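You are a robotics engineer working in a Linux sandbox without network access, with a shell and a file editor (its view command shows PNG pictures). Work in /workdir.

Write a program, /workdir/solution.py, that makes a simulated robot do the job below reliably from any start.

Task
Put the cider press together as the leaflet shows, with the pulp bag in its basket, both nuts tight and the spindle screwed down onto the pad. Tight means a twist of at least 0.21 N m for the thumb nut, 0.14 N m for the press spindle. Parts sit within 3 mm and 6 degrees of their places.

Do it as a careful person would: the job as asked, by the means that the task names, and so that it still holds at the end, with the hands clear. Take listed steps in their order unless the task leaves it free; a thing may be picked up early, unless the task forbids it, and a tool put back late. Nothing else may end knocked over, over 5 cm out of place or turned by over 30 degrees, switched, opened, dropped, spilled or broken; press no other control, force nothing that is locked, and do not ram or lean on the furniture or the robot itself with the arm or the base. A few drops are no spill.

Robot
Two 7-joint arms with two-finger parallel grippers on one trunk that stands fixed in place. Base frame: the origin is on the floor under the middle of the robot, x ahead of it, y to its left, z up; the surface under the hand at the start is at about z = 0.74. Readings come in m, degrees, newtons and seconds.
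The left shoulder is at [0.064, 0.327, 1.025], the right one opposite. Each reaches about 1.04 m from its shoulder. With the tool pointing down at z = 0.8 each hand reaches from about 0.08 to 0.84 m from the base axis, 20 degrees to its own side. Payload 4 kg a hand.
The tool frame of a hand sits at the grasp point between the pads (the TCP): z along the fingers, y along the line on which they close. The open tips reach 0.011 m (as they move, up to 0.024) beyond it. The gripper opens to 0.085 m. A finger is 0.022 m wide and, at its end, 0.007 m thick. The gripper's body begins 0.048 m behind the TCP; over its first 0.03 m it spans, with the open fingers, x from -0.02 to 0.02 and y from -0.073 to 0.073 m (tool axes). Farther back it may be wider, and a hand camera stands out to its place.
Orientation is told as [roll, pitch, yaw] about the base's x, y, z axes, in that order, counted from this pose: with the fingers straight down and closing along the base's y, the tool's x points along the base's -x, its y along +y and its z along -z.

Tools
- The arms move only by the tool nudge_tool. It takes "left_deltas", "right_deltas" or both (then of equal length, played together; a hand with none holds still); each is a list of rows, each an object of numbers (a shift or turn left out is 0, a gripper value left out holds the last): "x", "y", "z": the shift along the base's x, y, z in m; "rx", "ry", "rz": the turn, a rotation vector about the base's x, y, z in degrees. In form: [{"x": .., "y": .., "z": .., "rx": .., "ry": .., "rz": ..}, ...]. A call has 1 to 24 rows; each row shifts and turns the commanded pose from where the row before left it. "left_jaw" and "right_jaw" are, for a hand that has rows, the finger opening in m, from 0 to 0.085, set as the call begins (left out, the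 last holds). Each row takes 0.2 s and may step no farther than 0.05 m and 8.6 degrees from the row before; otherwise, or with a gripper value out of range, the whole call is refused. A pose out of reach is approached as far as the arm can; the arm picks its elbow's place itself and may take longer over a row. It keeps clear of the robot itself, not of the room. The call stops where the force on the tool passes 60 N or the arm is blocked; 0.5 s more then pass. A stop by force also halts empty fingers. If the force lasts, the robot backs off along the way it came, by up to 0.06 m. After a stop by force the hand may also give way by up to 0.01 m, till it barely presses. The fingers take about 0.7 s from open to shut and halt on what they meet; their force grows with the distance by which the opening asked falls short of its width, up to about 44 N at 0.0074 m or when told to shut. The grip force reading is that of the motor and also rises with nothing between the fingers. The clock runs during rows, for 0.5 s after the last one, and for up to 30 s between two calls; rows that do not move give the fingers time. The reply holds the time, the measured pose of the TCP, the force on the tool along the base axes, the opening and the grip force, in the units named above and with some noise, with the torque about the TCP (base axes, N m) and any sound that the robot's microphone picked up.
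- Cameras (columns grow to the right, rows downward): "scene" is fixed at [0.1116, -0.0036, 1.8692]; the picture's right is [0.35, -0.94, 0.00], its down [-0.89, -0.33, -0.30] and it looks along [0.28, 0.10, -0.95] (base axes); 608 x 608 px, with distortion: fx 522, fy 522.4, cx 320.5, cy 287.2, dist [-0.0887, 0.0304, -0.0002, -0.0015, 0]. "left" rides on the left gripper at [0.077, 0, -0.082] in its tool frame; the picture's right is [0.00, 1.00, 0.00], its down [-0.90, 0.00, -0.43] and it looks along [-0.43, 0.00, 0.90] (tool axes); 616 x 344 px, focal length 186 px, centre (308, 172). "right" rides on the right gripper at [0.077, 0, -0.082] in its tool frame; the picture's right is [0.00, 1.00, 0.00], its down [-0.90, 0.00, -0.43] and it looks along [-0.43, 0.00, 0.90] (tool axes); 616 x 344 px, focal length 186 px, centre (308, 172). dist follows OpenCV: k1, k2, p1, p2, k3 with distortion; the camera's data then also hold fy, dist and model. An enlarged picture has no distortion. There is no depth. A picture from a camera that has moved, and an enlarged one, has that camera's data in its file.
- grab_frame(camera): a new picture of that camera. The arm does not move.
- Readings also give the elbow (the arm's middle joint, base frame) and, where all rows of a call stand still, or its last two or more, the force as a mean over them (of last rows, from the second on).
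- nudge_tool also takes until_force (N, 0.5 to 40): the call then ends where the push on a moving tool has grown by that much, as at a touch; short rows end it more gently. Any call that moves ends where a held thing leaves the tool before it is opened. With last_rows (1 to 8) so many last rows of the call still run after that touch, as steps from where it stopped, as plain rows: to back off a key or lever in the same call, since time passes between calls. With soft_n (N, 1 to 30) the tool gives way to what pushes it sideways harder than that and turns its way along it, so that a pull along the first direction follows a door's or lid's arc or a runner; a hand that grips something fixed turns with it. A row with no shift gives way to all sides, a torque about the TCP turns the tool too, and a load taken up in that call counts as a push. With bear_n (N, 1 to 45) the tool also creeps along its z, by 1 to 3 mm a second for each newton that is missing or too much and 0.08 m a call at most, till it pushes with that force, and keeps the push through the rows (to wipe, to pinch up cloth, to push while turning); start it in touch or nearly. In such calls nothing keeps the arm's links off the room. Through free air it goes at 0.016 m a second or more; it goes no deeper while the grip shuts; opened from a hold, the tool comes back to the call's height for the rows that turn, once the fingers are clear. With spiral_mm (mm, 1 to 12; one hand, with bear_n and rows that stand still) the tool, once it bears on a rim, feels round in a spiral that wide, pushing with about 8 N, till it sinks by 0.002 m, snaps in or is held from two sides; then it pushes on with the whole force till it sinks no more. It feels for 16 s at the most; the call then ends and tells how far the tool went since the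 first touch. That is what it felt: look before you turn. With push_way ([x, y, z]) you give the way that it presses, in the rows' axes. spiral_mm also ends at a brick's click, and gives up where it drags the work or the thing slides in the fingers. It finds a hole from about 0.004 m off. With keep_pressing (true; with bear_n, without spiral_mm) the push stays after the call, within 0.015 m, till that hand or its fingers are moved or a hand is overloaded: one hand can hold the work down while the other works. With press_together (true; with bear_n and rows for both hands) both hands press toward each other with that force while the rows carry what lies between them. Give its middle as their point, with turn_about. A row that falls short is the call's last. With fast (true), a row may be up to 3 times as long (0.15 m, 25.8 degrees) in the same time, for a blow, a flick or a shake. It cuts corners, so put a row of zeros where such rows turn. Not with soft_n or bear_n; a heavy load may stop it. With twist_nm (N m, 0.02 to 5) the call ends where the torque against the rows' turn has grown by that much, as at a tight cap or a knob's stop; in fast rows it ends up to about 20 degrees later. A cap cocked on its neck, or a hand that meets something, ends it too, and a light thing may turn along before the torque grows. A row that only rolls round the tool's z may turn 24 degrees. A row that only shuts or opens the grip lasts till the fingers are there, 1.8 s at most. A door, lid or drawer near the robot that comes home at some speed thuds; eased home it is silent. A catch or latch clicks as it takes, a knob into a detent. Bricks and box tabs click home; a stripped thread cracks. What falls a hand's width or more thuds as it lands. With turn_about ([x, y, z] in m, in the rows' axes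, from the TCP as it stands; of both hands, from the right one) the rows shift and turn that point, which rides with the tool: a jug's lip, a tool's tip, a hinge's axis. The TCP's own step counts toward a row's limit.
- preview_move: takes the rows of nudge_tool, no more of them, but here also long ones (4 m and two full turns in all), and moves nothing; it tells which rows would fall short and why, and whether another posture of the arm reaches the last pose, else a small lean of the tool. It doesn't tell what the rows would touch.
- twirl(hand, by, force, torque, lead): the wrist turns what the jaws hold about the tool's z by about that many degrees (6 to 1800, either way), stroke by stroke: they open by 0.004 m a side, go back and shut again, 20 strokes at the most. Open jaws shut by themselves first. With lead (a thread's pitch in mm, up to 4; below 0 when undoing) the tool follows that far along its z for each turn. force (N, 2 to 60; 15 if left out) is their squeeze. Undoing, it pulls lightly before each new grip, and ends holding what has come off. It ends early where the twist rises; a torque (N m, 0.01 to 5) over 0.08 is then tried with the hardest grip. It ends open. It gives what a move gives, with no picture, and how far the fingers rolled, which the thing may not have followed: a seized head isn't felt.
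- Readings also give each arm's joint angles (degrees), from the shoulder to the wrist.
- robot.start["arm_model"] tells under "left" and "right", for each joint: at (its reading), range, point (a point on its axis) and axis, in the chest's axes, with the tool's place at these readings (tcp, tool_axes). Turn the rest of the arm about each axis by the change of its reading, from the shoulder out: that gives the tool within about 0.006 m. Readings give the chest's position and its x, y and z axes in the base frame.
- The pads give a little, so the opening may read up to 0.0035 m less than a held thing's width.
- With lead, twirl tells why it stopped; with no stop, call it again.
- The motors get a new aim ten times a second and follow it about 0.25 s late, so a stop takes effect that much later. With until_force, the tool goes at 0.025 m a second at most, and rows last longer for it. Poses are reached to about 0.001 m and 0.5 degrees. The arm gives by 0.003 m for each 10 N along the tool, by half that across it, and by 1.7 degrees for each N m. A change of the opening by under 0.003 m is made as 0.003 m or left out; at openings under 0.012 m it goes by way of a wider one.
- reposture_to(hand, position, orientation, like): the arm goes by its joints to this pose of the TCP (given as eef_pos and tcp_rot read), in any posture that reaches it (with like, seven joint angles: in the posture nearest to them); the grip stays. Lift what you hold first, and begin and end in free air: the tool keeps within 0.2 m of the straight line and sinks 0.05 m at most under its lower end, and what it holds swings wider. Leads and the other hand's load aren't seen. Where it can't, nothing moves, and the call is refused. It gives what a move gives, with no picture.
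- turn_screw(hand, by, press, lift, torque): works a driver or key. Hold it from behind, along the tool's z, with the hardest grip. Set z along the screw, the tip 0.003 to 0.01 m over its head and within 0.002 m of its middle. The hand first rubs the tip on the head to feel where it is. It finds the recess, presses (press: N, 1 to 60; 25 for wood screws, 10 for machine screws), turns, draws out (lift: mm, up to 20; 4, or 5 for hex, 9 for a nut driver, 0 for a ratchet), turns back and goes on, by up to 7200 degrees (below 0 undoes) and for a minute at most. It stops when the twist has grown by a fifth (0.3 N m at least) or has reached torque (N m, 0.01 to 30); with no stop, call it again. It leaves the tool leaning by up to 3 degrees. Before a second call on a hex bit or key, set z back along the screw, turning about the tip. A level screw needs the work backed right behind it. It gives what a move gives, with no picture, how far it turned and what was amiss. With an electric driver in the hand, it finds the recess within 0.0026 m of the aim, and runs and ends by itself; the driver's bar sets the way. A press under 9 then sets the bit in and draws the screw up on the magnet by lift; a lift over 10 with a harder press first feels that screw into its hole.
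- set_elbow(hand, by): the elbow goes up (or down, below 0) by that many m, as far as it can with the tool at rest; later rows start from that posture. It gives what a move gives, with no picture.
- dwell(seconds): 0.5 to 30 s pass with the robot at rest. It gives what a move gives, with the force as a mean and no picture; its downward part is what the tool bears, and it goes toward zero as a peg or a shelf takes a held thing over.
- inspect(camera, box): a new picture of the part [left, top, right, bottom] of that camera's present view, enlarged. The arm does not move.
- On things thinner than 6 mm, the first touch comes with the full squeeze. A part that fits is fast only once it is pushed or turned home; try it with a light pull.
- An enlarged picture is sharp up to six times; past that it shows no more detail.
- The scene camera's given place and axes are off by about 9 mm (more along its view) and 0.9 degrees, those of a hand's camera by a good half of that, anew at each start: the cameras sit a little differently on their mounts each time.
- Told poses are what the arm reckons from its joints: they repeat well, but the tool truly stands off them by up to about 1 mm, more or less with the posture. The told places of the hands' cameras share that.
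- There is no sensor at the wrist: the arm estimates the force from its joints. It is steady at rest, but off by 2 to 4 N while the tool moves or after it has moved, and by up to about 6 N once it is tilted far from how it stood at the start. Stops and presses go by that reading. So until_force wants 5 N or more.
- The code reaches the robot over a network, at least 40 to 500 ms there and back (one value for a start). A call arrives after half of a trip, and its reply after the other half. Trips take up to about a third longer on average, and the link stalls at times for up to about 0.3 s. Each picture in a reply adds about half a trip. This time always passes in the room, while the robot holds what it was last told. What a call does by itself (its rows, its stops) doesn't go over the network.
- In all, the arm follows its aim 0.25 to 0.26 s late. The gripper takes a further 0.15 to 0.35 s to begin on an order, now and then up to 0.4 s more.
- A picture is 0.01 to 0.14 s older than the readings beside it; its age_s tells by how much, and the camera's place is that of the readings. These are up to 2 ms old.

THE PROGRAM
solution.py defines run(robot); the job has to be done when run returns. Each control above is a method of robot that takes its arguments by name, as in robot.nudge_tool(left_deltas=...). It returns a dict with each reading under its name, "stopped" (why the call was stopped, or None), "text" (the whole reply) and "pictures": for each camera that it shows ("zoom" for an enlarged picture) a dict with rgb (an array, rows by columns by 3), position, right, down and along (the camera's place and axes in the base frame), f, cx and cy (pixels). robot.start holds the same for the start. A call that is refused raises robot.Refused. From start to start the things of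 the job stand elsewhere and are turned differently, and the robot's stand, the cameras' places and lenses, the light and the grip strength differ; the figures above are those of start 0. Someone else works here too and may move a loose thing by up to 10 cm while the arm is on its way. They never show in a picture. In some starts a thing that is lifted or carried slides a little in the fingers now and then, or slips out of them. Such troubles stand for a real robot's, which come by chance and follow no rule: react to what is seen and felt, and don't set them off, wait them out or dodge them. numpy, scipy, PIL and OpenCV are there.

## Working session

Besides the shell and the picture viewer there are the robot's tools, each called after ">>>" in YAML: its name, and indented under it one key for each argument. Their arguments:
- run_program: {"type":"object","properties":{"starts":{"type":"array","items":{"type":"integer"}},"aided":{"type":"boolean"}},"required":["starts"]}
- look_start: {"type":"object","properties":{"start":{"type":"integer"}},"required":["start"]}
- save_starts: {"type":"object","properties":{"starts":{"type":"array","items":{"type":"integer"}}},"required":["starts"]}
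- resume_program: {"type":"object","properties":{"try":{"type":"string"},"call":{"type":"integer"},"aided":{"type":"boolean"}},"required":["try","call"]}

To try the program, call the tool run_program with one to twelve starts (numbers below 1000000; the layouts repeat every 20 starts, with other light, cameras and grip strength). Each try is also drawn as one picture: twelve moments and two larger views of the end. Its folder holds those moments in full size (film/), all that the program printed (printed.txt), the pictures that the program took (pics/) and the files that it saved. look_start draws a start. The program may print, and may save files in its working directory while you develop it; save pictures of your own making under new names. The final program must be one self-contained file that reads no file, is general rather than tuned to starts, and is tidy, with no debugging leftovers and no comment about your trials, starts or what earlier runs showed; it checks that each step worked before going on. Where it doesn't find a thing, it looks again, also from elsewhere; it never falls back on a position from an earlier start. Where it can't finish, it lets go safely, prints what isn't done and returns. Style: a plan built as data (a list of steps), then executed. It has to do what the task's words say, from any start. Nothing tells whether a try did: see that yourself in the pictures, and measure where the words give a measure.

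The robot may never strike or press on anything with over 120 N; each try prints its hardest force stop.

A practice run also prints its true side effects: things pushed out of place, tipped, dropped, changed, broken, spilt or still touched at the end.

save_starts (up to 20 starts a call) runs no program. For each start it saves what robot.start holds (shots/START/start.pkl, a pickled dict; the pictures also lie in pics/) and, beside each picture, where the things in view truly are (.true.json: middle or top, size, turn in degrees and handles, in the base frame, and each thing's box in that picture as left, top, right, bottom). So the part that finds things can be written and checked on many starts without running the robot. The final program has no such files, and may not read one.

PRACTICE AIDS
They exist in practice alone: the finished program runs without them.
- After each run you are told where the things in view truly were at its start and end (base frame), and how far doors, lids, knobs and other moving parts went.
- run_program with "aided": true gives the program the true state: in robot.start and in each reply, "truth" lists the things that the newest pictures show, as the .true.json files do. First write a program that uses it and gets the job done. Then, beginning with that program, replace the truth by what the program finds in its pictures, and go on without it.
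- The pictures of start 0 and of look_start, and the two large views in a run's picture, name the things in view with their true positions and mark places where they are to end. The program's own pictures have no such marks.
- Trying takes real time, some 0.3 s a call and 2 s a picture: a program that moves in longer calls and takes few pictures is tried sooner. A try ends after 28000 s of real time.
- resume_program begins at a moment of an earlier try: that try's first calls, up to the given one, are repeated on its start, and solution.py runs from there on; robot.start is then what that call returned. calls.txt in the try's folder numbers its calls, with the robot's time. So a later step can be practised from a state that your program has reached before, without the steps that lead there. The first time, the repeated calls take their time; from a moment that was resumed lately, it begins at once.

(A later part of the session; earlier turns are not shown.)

```bash
cd /workdir && wc -l src/* && cat src/a_geom.py src/b_parts.py
```

```text
  145 src/a_geom.py
  222 src/b_parts.py
  229 src/c_view.py
  238 src/d_find.py
  300 src/e_arm.py
  547 src/f_work.py
   43 src/g_plan.py
   10 src/z_main.py
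 1734 total
import contextlib
import copy
import dataclasses
import functools
import itertools
import math

import cv2
import numpy as np
from scipy.ndimage import maximum_filter1d
from scipy.spatial.transform import Rotation

# ---------------------------------------------------------------- geometry

TABLE = 0.74
UP = np.array([0.0, 0.0, 1.0])
TOOL_DOWN = np.diag([-1.0, 1.0, -1.0])


def turn(vector):
    """Rotation matrix of a rotation vector in degrees."""
    return Rotation.from_rotvec(np.asarray(vector, float), degrees=True).as_matrix()


def rotvec(matrix):
    return Rotation.from_matrix(matrix).as_rotvec(degrees=True)


def wrap(angle, period=360.0):
    return (angle + period / 2) % period - period / 2


def unit(vector):
    return vector / np.linalg.norm(vector, axis=-1, keepdims=True).clip(1e-12)


def frame(position=(0, 0, 0), rotation=None, yaw=0.0):
    """A pose as a 4 x 4 matrix."""
    pose = np.eye(4)
    pose[:3, :3] = turn([0, 0, yaw]) @ (np.eye(3) if rotation is None else rotation)
    pose[:3, 3] = position
    return pose


def inverse(pose):
    return frame(-pose[:3, :3].T @ pose[:3, 3], pose[:3, :3].T)


def apply(pose, points):
    return np.asarray(points, float) @ pose[:3, :3].T + pose[:3, 3]


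def shifted(pose, shift):
    return frame(pose[:3, 3] + shift, pose[:3, :3])


def raised(pose, height):
    return shifted(pose, UP * height)


def at_height(pose, z):
    return raised(pose, z - pose[2, 3])


def yaw_of(pose):
    """Heading of the pose's y axis, counted from the base's y."""
    return math.degrees(math.atan2(-pose[0, 1], pose[1, 1]))


def lean_of(pose):
    """Angle between the pose's z axis and the vertical line."""
    return math.degrees(math.acos(min(1.0, abs(pose[2, 2]))))


def apart(a, b):
    """Level distance between two poses."""
    return float(np.linalg.norm(a[:2, 3] - b[:2, 3]))


def lathe(profile, sides=32, at=(0, 0), flats=False):
    """Faces of a turned shape; the profile (radius, z in mm) runs anticlockwise."""
    angles = np.arange(sides + 1) * 2 * math.pi / sides
    grow = 1 / math.cos(math.pi / sides) if flats else 1.0
    rings = [np.c_[at[0] + grow * r * np.cos(angles), at[1] + grow * r * np.sin(angles),
                   np.full(sides + 1, z)] / 1000 for r, z in profile]
    return [np.array([a[k], a[k + 1], b[k + 1], b[k]])
            for a, b in zip(rings, rings[1:]) for k in range(sides)]


def rod(radius, low, high, sides=20, at=(0, 0)):
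    return lathe([(0, low), (radius, low), (radius, high), (0, high)], sides, at)


def prism(outline, low, high):
    """Faces of an upright prism on a convex anticlockwise outline (mm)."""
    bottom, top = (np.c_[np.array(outline, float), np.full(len(outline), z)] / 1000 for z in (low, high))
    walls = [np.array([bottom[k - 1], bottom[k], top[k], top[k - 1]]) for k in range(len(outline))]
    return walls + [top, bottom[::-1]]


def box(x, y, z):
    return prism([(x[0], y[0]), (x[1], y[0]), (x[1], y[1]), (x[0], y[1])], *z)


def moved(faces, pose):
    return [apply(pose, face) for face in faces]


class Shape:
    """A mesh: its triangles hide things, its creases and outlines are matched to pictures."""

    def __init__(self, faces, blank=(), lines=(), behind_fingers=True):
        self.behind_fingers = behind_fingers
        edges, triangles = {}, []
        for face, traced in [(f, True) for f in faces] + [(f, False) for f in blank]:
            normal = np.cross(face - face[0], np.roll(face, -1, 0) - face[0]).sum(0)
            if np.linalg.norm(normal) < 1e-10:
                continue
            triangles += [face[[0, k, k + 1]] for k in range(1, len(face) - 1)]
            keys = [tuple(np.rint(p * 1e5).astype(int)) for p in face]
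            for a, b in zip(keys, keys[1:] + keys[:1]):
                if traced and a != b:
                    edges.setdefault((min(a, b), max(a, b)), []).append(unit(normal))
        self.triangles = np.array(triangles)
        ends = [np.array(key) / 1e5 for key in edges] + [np.array(line) for line, _ in lines]
        normals = [(n[0], n[-1]) for n in edges.values()] + [(n, n) for _, n in lines]
        self.ends = np.array(ends).reshape(-1, 2, 3)
        self.normals = np.array(normals, float).reshape(-1, 2, 3)
        self.crease = (self.normals[:, 0] * self.normals[:, 1]).sum(1) < 0.8
        self.crease |= np.array([len(n) == 1 for n in edges.values()] + [True] * len(lines), bool)
        points = self.triangles.reshape(-1, 3)
        self.low, self.high = points.min(0), points.max(0)

    def dots(self, spacing):
        """Points all over the surface."""
        count = math.ceil(np.linalg.norm(self.triangles - np.roll(self.triangles, 1, 1), axis=2).max() / spacing)
        shares = np.array([(a, b, count - a - b) for a in range(count + 1) for b in range(count + 1 - a)]) / count
        points = np.einsum("sk,tki->sti", shares, self.triangles).reshape(-1, 3)
        points = np.concatenate([self.triangles.reshape(-1, 3), points])
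        return points[np.unique(np.floor(points / spacing), axis=0, return_index=True)[1]]

    def corners(self):
        return np.array([[x, y, z] for x in (self.low[0], self.high[0])
                         for y in (self.low[1], self.high[1]) for z in (self.low[2], self.high[2])])

# ---------------------------------------------------------------- the parts (mm, z from the underside)

RACK_SLOTS = [frame([x, y, 0.006]) for y in (-0.0225, 0.0225) for x in (-0.099, -0.033, 0.033, 0.099)]


def loop(points, normal=UP):
    """Lines drawn round a flat outline."""
    points = np.asarray(points, float) / 1000
    return [((points[k - 1], points[k]), normal) for k in range(len(points))]


def circle(radius, z, at=(0, 0), sides=24):
    angles = np.arange(sides) * 2 * math.pi / sides
    return loop(np.c_[at[0] + radius * np.cos(angles), at[1] + radius * np.sin(angles), np.full(sides, z)])


def rectangle(x, y, z):
    return loop([(x[0], y[0], z), (x[1], y[0], z), (x[1], y[1], z), (x[0], y[1], z)])


def base_shape(floor=36, rim=50, boss=42, post=118.3, shoulder=157, arm=29, outer=92, inner=88, flat=43.2):
    wall = [f for f in lathe([(outer - 3, floor), (outer, rim), (inner, rim), (inner - 4, floor)], 24)]
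    wall = [f for f in wall if not (f[:, 1].mean() < 0 and abs(f[:, 0].mean()) < 0.015)]
    faces = lathe([(flat + 1.3, boss - 3), (flat, boss), (0, boss)], 8, flats=True)
    lines = []
    blank = wall + rod(outer - 3, floor - 6, floor, 24) + box((-15, 15), (-114, -85), (floor - 4, rim - 0.5))
    for radius in (outer, inner):
        lines += [line for line in circle(radius, rim) if line[0][0][1] + line[0][1][1] > -0.172]
    for side in (-1, 1):
        at = (side * post, 0)
        faces += lathe([(7, arm), (7, shoulder), (4, shoulder), (4, 181), (3, 182), (0, 182)], 16, at)
        blank += box(sorted((side * 85, side * 134)), (-15, 15), (arm - 8, arm))
        corners = [(side * 96, -15, arm), (side * 134, -15, arm), (side * 134, 15, arm), (side * 96, 15, arm)]
        lines += loop(corners)[1:] + loop([(side * 14.5, -92, rim), (side * 14.5, -114, rim)])[1:]
    return Shape(faces, blank, lines)


def ring_shape():
    lines = []
    for k in range(8):
        place = frame(yaw=22.5 + 45 * k)
        lines += [(apply(place, line), n) for line, n in rectangle((48, 60), (-18, 18), 24)]
    return Shape(lathe([(45.5, 0), (62.5, 0), (62.5, 24), (45.5, 24), (45.5, 0)], 8, flats=True), lines=lines)


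def hoop_shape(lip=49.6, outer=62.5, top=21, under=18, skirt=65.5, waist=6):
    seen = lathe([(skirt, 0), (outer, waist), (outer, top), (lip, top), (lip, under)], 8, flats=True)
    return Shape(seen, lathe([(lip, under), (59.5, under), (59.5, waist), (skirt, 0)], 8, flats=True))


def stave_shape(bevel=0.85, run=1.3):
    body = [(16.5 - bevel, 4.5 - bevel, 0), (16.5, 4.5, run), (16.5, 4.5, 92 - run), (16.5 - bevel, 4.5 - bevel, 92)]
    rings = [np.array([(-x, -y, z), (x, -y, z), (x, y, z), (-x, y, z)]) / 1000 for x, y, z in body]
    walls = [np.array([a[k - 1], a[k], b[k], b[k - 1]]) for a, b in zip(rings, rings[1:]) for k in range(4)]
    return Shape(walls + [rings[-1], rings[0][::-1]])


def bag_shape(body=40.3, shoulder=60, neck=7, top=63, crown=10.8):
    return Shape(lathe([(body - 3, 0), (body, 8), (body, shoulder - 6), (body - 7, shoulder + 3)], 24)
                 + lathe([(neck, top + 8), (crown, 88), (0, 88)], 16),
                 lathe([(body - 7, shoulder + 3), (neck, top), (neck, top + 8)], 24))


def beam_shape(waist=30, end=12, hole=118.3, bush=13, bore=6.3):
    half = [(waist, -17), (134, -end), (134, end), (waist, 17)]
    lines = circle(bush, 16) + circle(bore, 16) + circle(4.7, 16, (hole, 0)) + circle(4.7, 16, (-hole, 0))
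    return Shape(prism(half + [(-x, -y) for x, y in half], 0, 16), lines=lines)


def spindle_shape(shaft=5.8, neck=64, top=85, head=12.3, bar=75, thick=4, half=40):
    across = frame([0, 0, bar / 1000], turn([0, 90, 0]))
    return Shape(lathe([(0, 0), (shaft - 1, 0), (shaft, 1), (shaft, neck), (head, neck), (head, top - 1),
                        (head - 1, top), (0, top)], 20) + moved(rod(thick, -half, half, 14), across))


def rack_shape():
    lines = rectangle((-6.6, 6.6), (65.4, 78.6), 27)
    for slot in RACK_SLOTS:
        lines += [(apply(slot, line), normal) for line, normal in rectangle((-16.8, 16.8), (-4.8, 4.8), 21)]
    return Shape(box((-135.5, 135.5), (-47, 92), (0, 27)), lines=lines)


def pad_shape():
    return Shape(lathe([(0, 0), (16, 0), (16, 6.7), (22, 6.7), (22, 15.6), (0, 15.6)]), lines=circle(7.4, 15.6))


def plate_shape():
    return Shape(lathe([(16.8, 0), (45.5, 0), (46.5, 1), (46.5, 12), (25.2, 12), (25.2, 30.2), (16.8, 30.2), (16.8, 0)]))


def nut_shape():
    return Shape(lathe([(4.4, 4.2), (14.7, 4.2), (14.7, 14), (4.4, 14), (4.4, 4.2)], 24), rod(8, 0, 4.2, 12))


def leaflet_shape():
    slope = frame(rotation=turn([0, -60, 0]))
    rules = [((8, y, 0), (272, y, 0)) for y in range(-200, 201, 100)]
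    rules += [((x, -200, 0), (x, 200, 0)) for x in range(96, 273, 88)]
    lines = [line for line, _ in rectangle((0, 320), (-210, 210), 0)[1:]] + list(np.array(rules) / 1000)
    strips = [face for x in range(0, 320, 10) for face in box((x, x + 10), (-210, 210), (-1, 0))[4:5]]
    return Shape([], moved(strips, slope), [(apply(slope, line), slope[:3, 2]) for line in lines])


def apple_shape(extra=0):
    return Shape(lathe([(0, 0), (25, 3), (39, 22), (41, 42), (35, 63 + extra), (18, 76 + extra), (0, 80 + extra)], 16))


def studs_shape(places, low, top):
    return Shape([face for at in places for face in lathe([(4, low), (4, top - 1), (3, top), (0, top)], 16, at)])


def reach_of_tips(opening):
    """How far the finger tips stand beyond the TCP at this opening."""
    return math.sqrt(0.0575 ** 2 - (opening / 2 - 0.0055) ** 2) - 0.0332


def pads_shape(opening, half=11, thick=7.2, short=1.5, length=37.5, inner=0):
    gap, tip = 500 * opening + inner, 1000 * reach_of_tips(opening)
    return Shape([face for y in ((gap, gap + thick), (-gap - thick, -gap))
                  for face in box((-half, half), y, (tip - length, tip - short))], behind_fingers=False)


@functools.lru_cache(None)
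def fingers(opening):
    """The gripper in its own frame, a little larger than it is."""
    gap, tip = 500 * opening, 1000 * reach_of_tips(opening)
    faces = box((-22, 22), (-40, 40), (-120, -48))
    for side in (-1, 1):
        for x, y, z in (((-12, 12), (gap - 0.7, gap + 8.5), (tip - 39, tip)),
                        ((-9, 9), (gap + 6, gap + 16), (tip - 45, tip - 4)),
                        ((-21, 21), (gap, gap + 22), (tip - 60, tip - 36)),
                        ((-21, 21), (gap, 75), (-80, tip - 52))):
            faces += box(x, sorted((side * y[0], side * y[1])), z)
    return Shape([], faces)


@functools.lru_cache(None)
def hand_dots(opening):
    """Points on the fingers' ends, and on the rest of the hand with its camera and wrist."""
    gap, tip = 500 * opening, 1000 * reach_of_tips(opening)
    ends, rest = [], box((-21, 21), (-42, 42), (-78, -48)) + rod(46, -300, -78, 12) + box((40, 112), (-24, 24), (-125, -68))
    for side in (-1, 1):
        for faces, x, y, z in ((ends, 11, (gap, gap + 7.5), (tip - 38, tip)),
                               (ends, 8, (gap + 7, gap + 13), (tip - 38, tip - 9)),
                               (rest, 20, (gap, gap + 22), (tip - 55, tip - 38)),
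                               (rest, 20, (gap, gap + 32), (tip - 70, tip - 47)),
                               (rest, 20, (gap, 62 + gap / 4), (-95, tip - 70))):
            faces += box((-x, x), sorted((side * y[0], side * y[1])), z)
    return Shape([], ends).dots(0.004), Shape([], rest).dots(0.012)


@dataclasses.dataclass
class Grip:
    """A way to take a thing between the fingers (mm, in the thing's frame)."""
    point: tuple
    across: tuple                       # the line on which the fingers close
    width: float
    opening: float                      # on the way to it and from it
    depth: float                        # how far the fingers reach down past the point
    pitches: tuple = (0, 8, -8, 16, -16, 24, -24)


@dataclasses.dataclass(eq=False)
class Kind:
    """A sort of thing: what it looks like, how it may lie on the table and how it is taken."""
    name: str
    shape: Shape
    period: float                       # the turn after which it looks the same; 0 if it is round
    cues: tuple                         # weights of paint and of edges in the search for it
    paint: tuple = None                 # hue, its spread and the saturation; None for dark grey
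    painted: Shape = None               # the portion that has the paint, if it is not the whole
    grips: tuple = ()
    rests: tuple = (np.eye(4),)         # upright first, then the ways in which it may lie
    lying_grips: tuple = ()
    play: tuple = (1.5, 0.3, 2, 0, 0, 0)    # how it may shift (mm) and turn (degrees) between the fingers
    sought: Shape = None                # the portion by which it is sought, if it is not the whole
    sure: float = 0.5                   # the share of its outline that has to match in a close view

    def dots(self):
        return self.shape.dots(0.012)

    def turns(self):
        """The turns about its axis that leave it the same."""
        return [frame(yaw=yaw) for yaw in np.arange(0, 360, self.period or 15)]


X_AXIS, Y_AXIS, Z_AXIS = np.eye(3)
GREEN = (148, 42, 0.26)
LOOSE = (1, 0.5, 2, 1, 2, 0.5)
FLAT = turn([0, 0, 22.5]) @ X_AXIS      # the direction of an octagon's first flat
TILTS = (45, -45, 52, -52, 38, -38, 58, -58)
POCKETS = Shape([face for k in range(8) for face in moved(box((49, 59), (-17, 17), (0, 24)), frame(yaw=22.5 + 45 * k))])

BASE = Kind("press base", base_shape(), 360, (0.75, 0.75), GREEN)
RACK = Kind("rack", rack_shape(), 360, (0.7, 0.7), (10, 15, 0.35))
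LEAFLET = Kind("leaflet", leaflet_shape(), 360, (0, 1.7), sought=Shape(box((0, 5), (-210, 210), (0, 4))))
APPLE = Kind("apple", apple_shape(50), 0, (1.5, 0), (28, 30, 0.5), sought=apple_shape())
RING = Kind("pocket ring", ring_shape(), 45, (2, 1), None, POCKETS,
            [Grip(54 * FLAT + 24 * UP, FLAT, 17, 32, 15.5)], play=LOOSE)
STAVE = Kind("stave", stave_shape(), 180, (0.8, 0.8), (38, 12, 0.35), None,
             [Grip((0, 0, 92), Y_AXIS, 9, 22, 28)],
             (np.eye(4), frame([0, 0.046, 0.0045], turn([90, 0, 0]))),
             [Grip((0, 0, 70), X_AXIS, 33, 48, 10, TILTS), Grip((0, 0, 46), X_AXIS, 33, 48, 10)], (0, 0.3, 2, 0, 0, 0))
HOOP = Kind("top hoop", hoop_shape(), 45, (0, 2), None, None,
            [Grip(56 * FLAT + 21 * UP, FLAT, 13, 28, 11)], play=LOOSE)
BAG = Kind("pulp bag", bag_shape(), 0, (1, 1), (39, 12, 0.16), None,
           [Grip((0, 0, 88), Y_AXIS, 20, 38, 20)], sure=0.4)
PLATE = Kind("pressing plate", plate_shape(), 0, (0.67, 0.67), (28, 9, 0.33), None,
             [Grip((0, 0, 30), Y_AXIS, 50, 62, 15.5)])
PAD = Kind("pressure pad", pad_shape(), 0, (0.62, 0.62), GREEN, None,
           [Grip((0, 0, 16), Y_AXIS, 44, 58, 7.5)])
BEAM = Kind("cross beam", beam_shape(), 180, (0.67, 0.67), GREEN, None,
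            [Grip((0, 0, 16), Y_AXIS, 34, 50, 14)], play=LOOSE)
NUT = Kind("thumb nut", nut_shape(), 0, (0.52, 0.52), (50, 12, 0.6), None,
           [Grip((0, 0, 14), Y_AXIS, 28.6, 44, 12)])
SPINDLE = Kind("spindle", spindle_shape(), 180, (1, 1), GREEN, Shape(rod(12.3, 64, 85)),
               [Grip((0, 0, 85), turn([0, 0, 29]) @ Y_AXIS, 24.6, 42, 17)],
               (np.eye(4), frame([0, 0.074, 0.0056], turn([84.1, 0, 0]))),
               [Grip((0, 0, 32), X_AXIS, 11.6, 24, 10, TILTS)]
               + [Grip((0, 0, z), X_AXIS, 11.6, 22, 10) for z in (48, 30, 14)]
               + [Grip((x, 0, 75), Z_AXIS, 8, 20, 10) for x in (28, -28)], (1, 0.5, 2, 1, 2, 3))
```

```bash
cd /workdir && cat src/c_view.py src/d_find.py
```

```text
# ---------------------------------------------------------------- pictures

MOUNT = frame([0.077, 0, -0.081], unit(np.array([[0, 1, 0], [-0.9026, 0, -0.4304], [-0.4304, 0, 0.9026]])).T)
FOCAL, FULL_VIEW = 185.5, np.array([616, 344])


class View:
    """A picture of a hand camera; `mount` is that camera's shared correction."""

    def __init__(self, picture, mount, opening, load=()):
        self.rgb = picture["rgb"]
        self.f, self.centre = picture["f"], np.array([picture["cx"], picture["cy"]]) - 0.5
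        axes = np.array([picture["right"], picture["down"], picture["along"]]).T
        self.told = frame(picture["position"], Rotation.from_matrix(axes).as_matrix())
        self.tool = self.told @ inverse(MOUNT)
        self.mount, self.opening = mount, opening
        self.hand = [(fingers(round(opening, 3)), self.tool)] + [(shape, self.tool @ hold) for shape, hold in load]
        self.size = np.array(self.rgb.shape[1::-1])
        light = np.log(cv2.GaussianBlur(self.rgb.astype(np.float32), (0, 0), 0.9) + 14)
        grey = light.mean(2, keepdims=True)
        channels = np.concatenate([grey, 1.6 * (light - grey)], 2)
        self.channels = channels - np.median(channels[grey[..., 0] >= np.median(grey)], 0)
        self.slopes = [[cv2.Sobel(channels, cv2.CV_32F, dx, 1 - dx, ksize=3, scale=1 / 8) for dx in (1, 0)]]
        self.grain = float(np.median(np.linalg.norm(self.slopes[0][0][::3, ::3], axis=2)))

    @property
    def pose(self):
        return self.told @ self.mount

    def shared_with(self, other):
        """This view with only the edges that another has too: those of what rides with the hand."""
        view = copy.copy(self)
        view.slopes = self.slopes + other.slopes
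        return view

    def free(self, solids, z):
        """A mask of the pixels at which neither the hand nor these solids hide a level."""
        mask = np.ones(self.rgb.shape[:2], np.uint8)
        triangles = np.concatenate([apply(pose, shape.triangles) for shape, pose in [*self.hand, *solids]])
        pixels, depth = self.project(triangles[triangles[..., 2].min(1) > z])
        for corners in pixels[(depth > 0.005).all(1)]:
            cv2.fillConvexPoly(mask, np.rint(corners).astype(np.int32), 0)
        return mask

    def project(self, points):
        """Pixels and depths of points."""
        local = apply(inverse(self.pose), points)
        depth = local[..., 2]
        return local[..., :2] / depth.clip(1e-3)[..., None] * self.f + self.centre, depth

    def on_level(self, pixels, z):
        """Where the rays of pixels meet a level plane."""
        pixels = np.asarray(pixels, float)
        rays = np.concatenate([(pixels - self.centre) / self.f, np.ones_like(pixels[..., :1])], -1)
        rays = rays @ self.pose[:3, :3].T
        return self.pose[:3, 3] + rays * ((z - self.pose[2, 3]) / rays[..., 2].clip(None, -1e-3))[..., None]

    def inside(self, pixels, margin=3):
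        return ((pixels >= margin) & (pixels <= self.size - 1 - margin)).all(-1)

    def contrast(self, pixels, normals, steps):
        """Strength of the picture's edges across the normals, at steps (px) along them."""
        tangents = normals[:, ::-1] * [1, -1]
        rows = [np.float32((pixels + side * tangents)[:, None] + normals[:, None] * steps[None, :, None])
                for side in (-1.5, 0, 1.5)]
        totals = [sum(cv2.remap(slopes[axis], where, None, cv2.INTER_LINEAR) * normals[:, None, None, axis]
                      for where in rows for axis in (0, 1)) for slopes in self.slopes]
        return np.linalg.norm(totals, axis=3).min(0) / 3

    def hidden(self, points, triangles):
        """Which points lie behind one of the triangles."""
        camera = self.pose[:3, 3]
        a, b, c = (triangles[:, k] - camera for k in range(3))
        volume = (np.cross(a, b) * c).sum(1)
        pixels, depth = self.project(triangles)
        off = ((pixels < 0).all(1) | (pixels > self.size).all(1)).any(1) & (depth > 0).all(1)
        keep = (volume < -1e-13) & ~off & (depth > 0).any(1)
        a, b, c, volume = a[keep], b[keep], c[keep], volume[keep, None]
        rays = (points - camera).astype(np.float32)
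        u, v, w = (rays @ (np.cross(p, q) / volume).T.astype(np.float32) for p, q in ((b, c), (c, a), (a, b)))
        beyond = 1 + 0.0008 / np.linalg.norm(rays, axis=1, keepdims=True)
        return ((u >= 0) & (v >= 0) & (w >= 0) & (u + v + w > beyond)).any(1)

    def outline(self, shape, pose, blockers=(), most=500):
        """Points on the shape's edges that this picture shows, and their directions (shape's frame)."""
        camera = apply(inverse(pose), self.pose[:3, 3])
        facing = np.einsum("eki,ei->ek", shape.normals, camera - shape.ends.mean(1)) > 0
        ends = shape.ends[(shape.crease & facing.any(1)) | (facing[:, 0] != facing[:, 1])]
        pixels, depth = self.project(apply(pose, ends))
        lengths = np.linalg.norm(np.diff(pixels.clip(-200, self.size + 200), axis=1)[:, 0], axis=1)
        lengths *= (depth > 0.02).all(1)
        if lengths.sum() < 10:
            return np.zeros((0, 3)), np.zeros((0, 3))
        total = np.cumsum(lengths)
        marks = np.arange(1.0, total[-1], max(2.0, total[-1] / (2 * most)))
        index = np.searchsorted(total, marks)
        along = ends[index, 1] - ends[index, 0]
        points = ends[index, 1] - along * ((total[index] - marks) / lengths[index])[:, None]
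        seen = self.inside(self.project(apply(pose, points))[0])
        points, along = points[seen], along[seen]
        solids = [(shape, pose), *blockers]
        if shape.behind_fingers:
            solids += [(s, p) for s, p in self.hand if s is not shape]
        seen = ~self.hidden(apply(pose, points), np.concatenate([apply(p, s.triangles) for s, p in solids]))
        return points[seen], unit(along[seen])


class Trace:
    """The edges that a picture has across a shape's outline."""

    def __init__(self, view, outline, pose, axes, reach):
        points, along = apply(pose, outline[0]), outline[1] @ pose[:3, :3].T
        camera = view.pose
        self.pixels, depth = view.project(points)
        normals = unit(view.project(points + 1e-4 * along)[0] - self.pixels)[:, ::-1] * [1, -1]
        local = apply(inverse(camera), points)
        pull = np.c_[normals, -(normals * local[:, :2]).sum(1) / depth] * (view.f / depth)[:, None]
        world = pull @ camera[:3, :3].T
        self.by_pose = np.c_[world @ axes[:3, :3] / 1000, np.radians(np.cross(points - axes[:3, 3], world) @ axes[:3, :3])]
        self.by_mount = -np.c_[pull / 1000, np.radians(np.cross(local, pull))]
        self.steps = np.arange(-reach - 1, reach + 2.0)
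        strength = view.contrast(self.pixels, normals, self.steps)
        left, middle, right = strength[:, :-2], strength[:, 1:-1], strength[:, 2:]
        floor = 0.008 + 2.5 * view.grain
        self.peaks = ((middle > left) & (middle >= right)) * middle ** 2 / (middle ** 2 + floor ** 2)
        self.places = self.steps[1:-1] + (0.5 * (right - left) / (2 * middle - left - right).clip(1e-9)).clip(-0.5, 0.5)

    def nearest(self, width):
        """Offset of the likeliest edge at each point, and how well it matches."""
        match = self.peaks * np.exp(-0.5 * (self.places / width) ** 2)
        rows, best = np.arange(len(match)), match.argmax(1)
        return self.places[rows, best], match[rows, best]

    def votes(self, moves, width):
        """How well the edges match after each of these small moves."""
        span = self.peaks.shape[1]
        offsets = np.arange(span) - span // 2
        spread = np.zeros_like(self.peaks)
        for shift in range(-math.ceil(2 * width), math.ceil(2 * width) + 1):
            gap = np.roll(self.places, shift, 1) - offsets
            spread = np.maximum(spread, np.roll(self.peaks, shift, 1) * np.exp(-0.5 * (gap / width) ** 2))
        index = np.rint(self.by_pose @ moves.T).astype(int).clip(-(span // 2), span // 2) + span // 2
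        return np.take_along_axis(spread, index, 1).sum(0)


def nudged(pose, axes, move):
    """The pose after a shift (mm) along these axes and a turn (degrees) about them."""
    return axes @ frame(move[:3] / 1000, turn(move[3:])) @ inverse(axes) @ pose


def sweep(shape, pose, views, span, axes=None, blockers=()):
    """The pose within the span (mm, degrees) whose outline lies on most edges."""
    span = np.array(span, float)
    axes = frame(pose[:3, 3]) if axes is None else axes
    for _ in range(2):
        outlines = [(v, v.outline(shape, pose, blockers, 250)) for v in views]
        outlines = [(v, o) for v, o in outlines if len(o[0])]
        if not outlines:
            break
        rates = np.abs(np.concatenate([Trace(v, o, pose, axes, 1).by_pose for v, o in outlines]))
        rates = np.percentile(rates, 85, axis=0)
        width = 1.5
        while np.prod(2 * np.ceil(span * rates / width) + 1) > 6000:
            width *= 1.15
        counts = np.ceil(span * rates / width).astype(int)
        grids = [np.linspace(-s, s, 2 * n + 1) if n else [0.0] for s, n in zip(span, counts)]
        moves = np.stack(np.meshgrid(*grids), -1).reshape(-1, 6)
        reach = math.ceil(np.linalg.norm(span * rates) + 2 * width)
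        votes = sum(Trace(v, o, pose, axes, reach).votes(moves, 0.8 * width) for v, o in outlines)
        pose = nudged(pose, axes, moves[votes.argmax()])
        span = np.minimum(span, np.maximum(0.3 * span, 2 * span / counts.clip(1)))
    return pose


def fit(shape, pose, views, doubt, axes=None, blockers=(), pad_views=(), widths=(4, 3, 2, 1.5, 1.2, 1.2)):
    """Lay a shape's outline on the pictures' edges; gives its pose and the share of the outline that matches.

    doubt holds how far each shift (mm) and turn (degrees) is expected to be off. With pictures of the
    finger pads the views' common mount is corrected as well.
    """
    doubt = np.r_[doubt, np.array([3, 3, 3, 0.5, 0.5, 0.5]) * bool(pad_views)]
    axes = frame(pose[:3, 3]) if axes is None else axes
    pads = [(v, v.outline(pads_shape(v.opening), v.tool)) for v in pad_views]
    gone, share = np.zeros(12), 0.0
    for count, width in enumerate(widths):
        if count % 3 == 0:
            outlines = [(v, v.outline(shape, pose, blockers)) for v in views]
        traces = [Trace(v, o, pose, axes, math.ceil(3 * width)) for v, o in outlines if len(o[0])]
        if sum(len(t.pixels) for t in traces) < 12:
            return pose, 0.0
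        for view, outline in pads:
            traces.append(Trace(view, outline, view.tool, axes, math.ceil(3 * width)))
            traces[-1].by_pose *= 0
        offsets, matches = np.concatenate([t.nearest(width) for t in traces], 1)
        rates = np.concatenate([np.c_[t.by_pose, t.by_mount] for t in traces]) * doubt
        weighted = rates.T * (matches / (4 * width ** 2))
        step = np.linalg.solve(weighted @ rates + np.eye(12), weighted @ offsets - gone)
        gone += step
        pose, share = nudged(pose, axes, (step * doubt)[:6]), float(matches.mean())
        if pad_views:
            views[0].mount[:] = views[0].mount @ nudged(np.eye(4), np.eye(4), (step * doubt)[6:])
    return pose, share


def mount_by_pads(views):
    """Shift the camera's mount so that the finger pads, at several openings, are seen where they are."""
    found = []
    for view, depth in itertools.product(views, range(-20, 21, 4)):
        shape, axes = pads_shape(view.opening), frame(view.tool[:3, 3], view.pose[:3, :3])
        seen = sweep(shape, shifted(view.tool, axes[:3, 2] * depth / 1000), [view], (18, 18, 3, 0, 0, 0), axes)
        change = inverse(view.tool) @ fit(shape, seen, [view], (2, 2, 2, 0.5, 0.5, 0.5), axes)[0]
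        shares = [fit(pads_shape(v.opening), v.tool @ change, [v], (0.3, 0.3, 0.3, 0, 0, 0), widths=(1.5, 1.2))[1]
                  for v in views]
        found.append((sum(shares), change[:3, 3]))
    views[0].mount[:3, 3] -= max(found, key=lambda guess: guess[0])[1] @ MOUNT[:3, :3]


def mount_by_turns(views, poses):
    """Turn the camera's mount about the TCP so that a thing's poses, as seen from several sides, agree; gives that pose."""
    rates, places = [], []
    for view, pose in zip(views, poses):
        ray = pose[:3, 3] + 0.05 * UP - view.pose[:3, 3]
        moves = np.radians(np.cross(view.tool[:3, :3].T[:2], pose[:3, 3] + 0.05 * UP - view.tool[:3, 3]))
        rates.append(np.c_[np.eye(2), -(moves - np.outer(moves[:, 2] / ray[2], ray))[:, :2].T])
        places.append(pose[:2, 3])
    rates = np.concatenate([*rates, np.eye(4)[2:] * 0.0005])
    x, y, *tilt = np.linalg.lstsq(rates, np.concatenate([*places, [0, 0]]), rcond=None)[0]
    views[0].mount[:] = inverse(MOUNT) @ frame(rotation=turn([*tilt, 0])) @ MOUNT @ views[0].mount
    return frame([x, y, TABLE], poses[0][:3, :3])
# ---------------------------------------------------------------- finding things

class Grid:
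    """A plan of a piece of the table; rows run along x, columns along y."""

    def __init__(self, low, high, cell):
        self.low, self.cell = np.array(low, float), cell
        self.size = tuple(np.rint((np.array(high) - self.low) / cell).astype(int) + 1)

    @classmethod
    def about(cls, pose, radius):
        return cls(pose[:2, 3] - radius, pose[:2, 3] + radius, 0.003)

    def points(self, z):
        x, y = np.indices(self.size) * self.cell + self.low[:, None, None]
        return np.stack([x, y, np.full(self.size, z)], -1)

    def relief(self, solids):
        """The greatest height of these posed shapes over each cell; 0 where there is none."""
        heights = np.zeros(self.size, np.float32)
        triangles = np.concatenate([apply(pose, shape.triangles) for shape, pose in solids])
        corners = np.rint((triangles[..., :2] - self.low)[..., ::-1] / self.cell * 16).astype(np.int32)
        tops = triangles[..., 2].max(1)
        for k in np.argsort(tops):
            cv2.fillConvexPoly(heights, corners[k], float(tops[k]), shift=4)
        return heights

    def read(self, plan, points):
        index = np.rint((points[..., :2] - self.low) / self.cell).astype(int).clip(0, np.array(self.size) - 1)
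        return plan[index[..., 0], index[..., 1]]


def grown(plan, cells):
    return cv2.dilate(plan, cv2.getStructuringElement(cv2.MORPH_ELLIPSE, (2 * cells + 1,) * 2))


def likeness(channels, paint):
    """How much each pixel looks like this paint."""
    grey, red, green, blue = np.moveaxis(channels, -1, 0)
    a, b = (red - (green + blue) / 2) / 1.6, 0.866 * (green - blue) / 1.6
    saturation = np.hypot(a, b)
    if paint is None:
        return np.exp(-(saturation / 0.3) ** 2) * (-grey / 1.5).clip(0, 1)
    hue, spread, least = paint
    return np.exp(-(wrap(np.degrees(np.arctan2(b, a)) - hue) / spread) ** 4) * (2 * saturation / least - 1).clip(0, 1)


def grain_of(plan, floor):
    """The direction of the edges in a plan, as two layers that are near 0 where there are none."""
    dx, dy = (cv2.Sobel(plan, cv2.CV_32F, d, 1 - d, scale=1 / 8).reshape(*plan.shape[:2], -1) for d in (1, 0))
    strength = (dx ** 2 + dy ** 2).sum(2) + floor ** 2
    return np.stack([(dx ** 2 - dy ** 2).sum(2) / strength, (2 * dx * dy).sum(2) / strength], -1)


def plan_of(views, grid, z, paint, solids):
    """Paint and edges of what the views show on a level, averaged over the views."""
    points = grid.points(z)
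    total, count = np.zeros((*grid.size, 3), np.float32), np.zeros(grid.size, np.float32)
    for view in views:
        pixels, depth = view.project(points)
        seen = view.inside(pixels, 4) & (depth > 0.02)
        seen &= cv2.remap(view.free(solids, z), pixels.astype(np.float32), None, cv2.INTER_NEAREST) > 0
        plan = cv2.remap(view.channels, pixels.astype(np.float32), None, cv2.INTER_LINEAR)
        weight = seen * (view.pose[2, 3] - z) ** 2 / ((points - view.pose[:3, 3]) ** 2).sum(2)
        total += np.dstack([likeness(plan, paint), grain_of(plan, 0.1)]) * weight[..., None]
        count += weight
    return total / count.clip(0.05)[..., None]


@functools.lru_cache(None)
def stencils(kind, rest, cell):
    """The level on which a kind is sought, and for each turn its pose and the stencil of its paint and edges."""
    mark = kind.sought or kind.shape
    radius = np.linalg.norm(apply(kind.rests[rest], mark.triangles)[..., :2], axis=2).max()
    half = (math.ceil(radius / cell) + 5) * cell
    fine = Grid((-half - cell / 3,) * 2, (half + cell / 3,) * 2, cell / 3)
    period = 360 if rest else kind.period
    yaws = np.linspace(0, period, math.ceil(math.radians(period) * radius / 0.012) or 1, endpoint=False)
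    found, level = [], 0.0
    for yaw in yaws[np.abs(wrap(yaws)) < 40] if kind is LEAFLET else yaws:
        pose = frame(yaw=yaw) @ kind.rests[rest]
        heights = fine.relief([(mark, pose)])
        level = float(np.median(heights[heights > 0]))
        inside, steps = (cv2.resize(np.float32(layer), None, fx=1 / 3, fy=1 / 3, interpolation=cv2.INTER_AREA)
                         for layer in (fine.relief([(kind.painted or mark, pose)]) > 0,
                                       (heights > 0) + ((heights - level) / 0.01).clip(0, 1)))
        around = grown(inside, 4) - grown(inside, 1)
        edges = grain_of(steps, 0.25)
        sharp = edges - 0.7 * cv2.GaussianBlur(edges, (0, 0), 2)
        found.append((pose, np.dstack([inside / inside.sum() - around / around.sum(), sharp / (sharp * edges).sum()])))
    return TABLE + level, found


def guesses(kind, views, grid, solids, most):
    """The poses on the table at which the views look most like this kind, best first."""
    found = []
    taken = grown(grid.relief(solids), 1) > TABLE + 0.002 if solids else np.zeros(grid.size, bool)
    if kind is LEAFLET:
        taken |= grid.points(0)[..., 0] < 0.55
    for rest in range(len(kind.rests)):
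        level, turns = stencils(kind, rest, grid.cell)
        plan = plan_of(views, grid, level, kind.paint, solids) * ~taken[..., None]
        scores = np.array([cv2.filter2D(plan[..., k], -1, stencil[..., k], borderType=cv2.BORDER_CONSTANT)
                           for _, stencil in turns for k in range(3)]).reshape(len(turns), 3, *grid.size)
        scores = np.tensordot(np.float32(kind.cues)[[0, 1, 1]], scores, (0, 1))
        best = scores.max(0) * ~taken
        for _ in range(most):
            cell = np.unravel_index(best.argmax(), grid.size)
            place = np.r_[grid.low + np.array(cell) * grid.cell, TABLE]
            found.append((float(best[cell]), frame(place) @ turns[scores[:, cell[0], cell[1]].argmax()][0]))
            cv2.circle(best, (int(cell[1]), int(cell[0])), round((0.07 if kind in (LEAFLET, APPLE) else 0.025) / grid.cell), 0, -1)
    return sorted(found, key=lambda guess: -guess[0])


def upright(pose):
    return pose[2, 2] > 0.9


def middle_of(kind, pose):
    return apply(pose, kind.shape.corners().mean(0) * UP)


def lying(kind, pose):
    """The pose in which a thing lies flat on the table, with the place and heading of a given pose."""
    rest = frame(yaw=math.degrees(math.atan2(pose[0, 2], -pose[1, 2]))) @ kind.rests[-1]
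    return shifted(rest, (middle_of(kind, pose) - middle_of(kind, rest)) * [1, 1, 0] + UP * TABLE)


def refine(kind, pose, views, blockers, span=8):
    """Correct a resting thing's pose; gives it and the share of its outline that matches."""
    spin = {0: 0, 45: 1}.get(kind.period, 0.5)
    axes = frame(middle_of(kind, pose))
    before = pose
    pose = sweep(kind.shape, pose, views, (span, 40 if kind is LEAFLET else span, 0, 0, 0, span * spin), axes, blockers)
    if upright(pose):
        fits = [fit(kind.shape, start, views, (3, 3, 0, 0, 0, 4 * spin), axes, blockers) for start in (before, pose)]
        return max(fits, key=lambda found: found[1])
    widths, rest = (4, 3, 3, 2, 2, 1.5, 1.2, 1.2), lying(kind, pose)
    axes = frame(middle_of(kind, rest), yaw=yaw_of(rest @ inverse(kind.rests[-1])))
    flat = fit(kind.shape, rest, views, (3, 3, 0, 0, 2 * kind.play[5], 4), axes, blockers, widths=widths)
    propped = fit(kind.shape, pose, views, (2, 2, 2, 3, 8, 3), axes, blockers, widths=widths)
    return propped if propped[1] > 1.2 * flat[1] else flat


@dataclasses.dataclass(eq=False)
class Thing:
    kind: Kind
    pose: np.ndarray
    on: "Thing" = None                  # what it stands in or on, if not the table
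    held: bool = False
    arm: "Arm" = None                   # the arm that held it last
    beds: tuple = ()                    # support and pose of where it was taken from and where it is going
    place: "Place" = None               # the place in the press that it has got


class Room:
    """Heights of what the hands must stay above, with three widths of margin."""
    grid = Grid((0, -0.85), (1.1, 0.85), 0.002)

    def __init__(self, solids, fence):
        self.tight = np.full(self.grid.size, TABLE + 0.19, np.float32)
        if solids:
            self.tight = self.grid.relief(solids).clip(TABLE)
        self.tight[:, round((fence - self.grid.low[1]) / self.grid.cell):] = TABLE + 0.3
        self.near = grown(self.tight, 2)
        self.wide = cv2.dilate(self.tight, np.ones((19, 19)))
        self.vast = cv2.dilate(self.tight, np.ones((61, 61)))

    def gap(self, plan, pose, points):
        """The least height over a plan of these points, carried to a pose."""
        points = apply(pose, points)
        return float((points[:, 2] - self.grid.read(plan, points)).min())

    def least_height(self, pose, points):
        """The height of a pose at which these points are well clear."""
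        return pose[2, 3] + 0.012 - self.gap(self.wide, pose, points)


class Scene:
    """What is known of the things on the table."""
    area = Grid((0.15, -0.7), (0.95, 0.75), 0.003)

    def __init__(self):
        self.things, self.rooms, self.surveyed = [], {}, False
        self.fence = 0.64               # the hands go no farther to the left, where there is a wall

    def of(self, kind):
        return [thing for thing in self.things if thing.kind is kind]

    def solids(self, *but):
        return [(t.kind.shape, t.pose) for t in self.things if not t.held and t not in but]

    def room(self, *but):
        solids = self.solids(*but) if self.surveyed else []
        key = b"".join(pose.round(3).tobytes() for _, pose in solids)
        if key not in self.rooms:
            self.rooms = dict(list(self.rooms.items())[-3:]) | {key: Room(solids, self.fence)}
        return self.rooms[key]

    def move(self, thing, pose):
        """Put a thing elsewhere, with all that it carries."""
        for other in self.things:
            if other.on is thing:
                self.move(other, pose @ inverse(thing.pose) @ other.pose)
        thing.pose = pose

    def supports(self, thing):
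        """What a thing stands on, from the table upward, and last the thing itself."""
        return [*self.supports(thing.on), thing] if thing else []

    def carried_by(self, thing):
        return [t for other in self.things if other.on is thing for t in (other, *self.carried_by(other))]

    def search(self, kind, views, grid=area, but=(), expected=None):
        """The likeliest pose of a thing of this kind, or None."""
        blockers = self.solids(*but)
        found = [] if expected is None else [(1.0, expected)]
        found += [g for g in guesses(kind, views, grid, blockers, 8 if kind is LEAFLET else 3) if g[0] > 0.45]
        if kind is APPLE:
            return found[0][1] if found else None
        best, merit = None, 0.12
        for score, pose in found:
            pose, share = refine(kind, pose, views, blockers)
            if score * share ** 2 > merit and (share > kind.sure or not self.surveyed):
                best, merit = pose, score * share ** 2
        return best

    def add(self, kind, views):
        """Look for one more thing of this kind."""
        pose = self.search(kind, views)
        if pose is None:
            return False
        thing = Thing(kind, pose)
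        self.things.append(thing)
        self.fence = max(self.fence, pose[1, 3] + 0.12 * bool(kind.grips))
        if kind is RACK:
            self.things += [Thing(STAVE, pose @ slot, thing) for slot in RACK_SLOTS]
        return True
```

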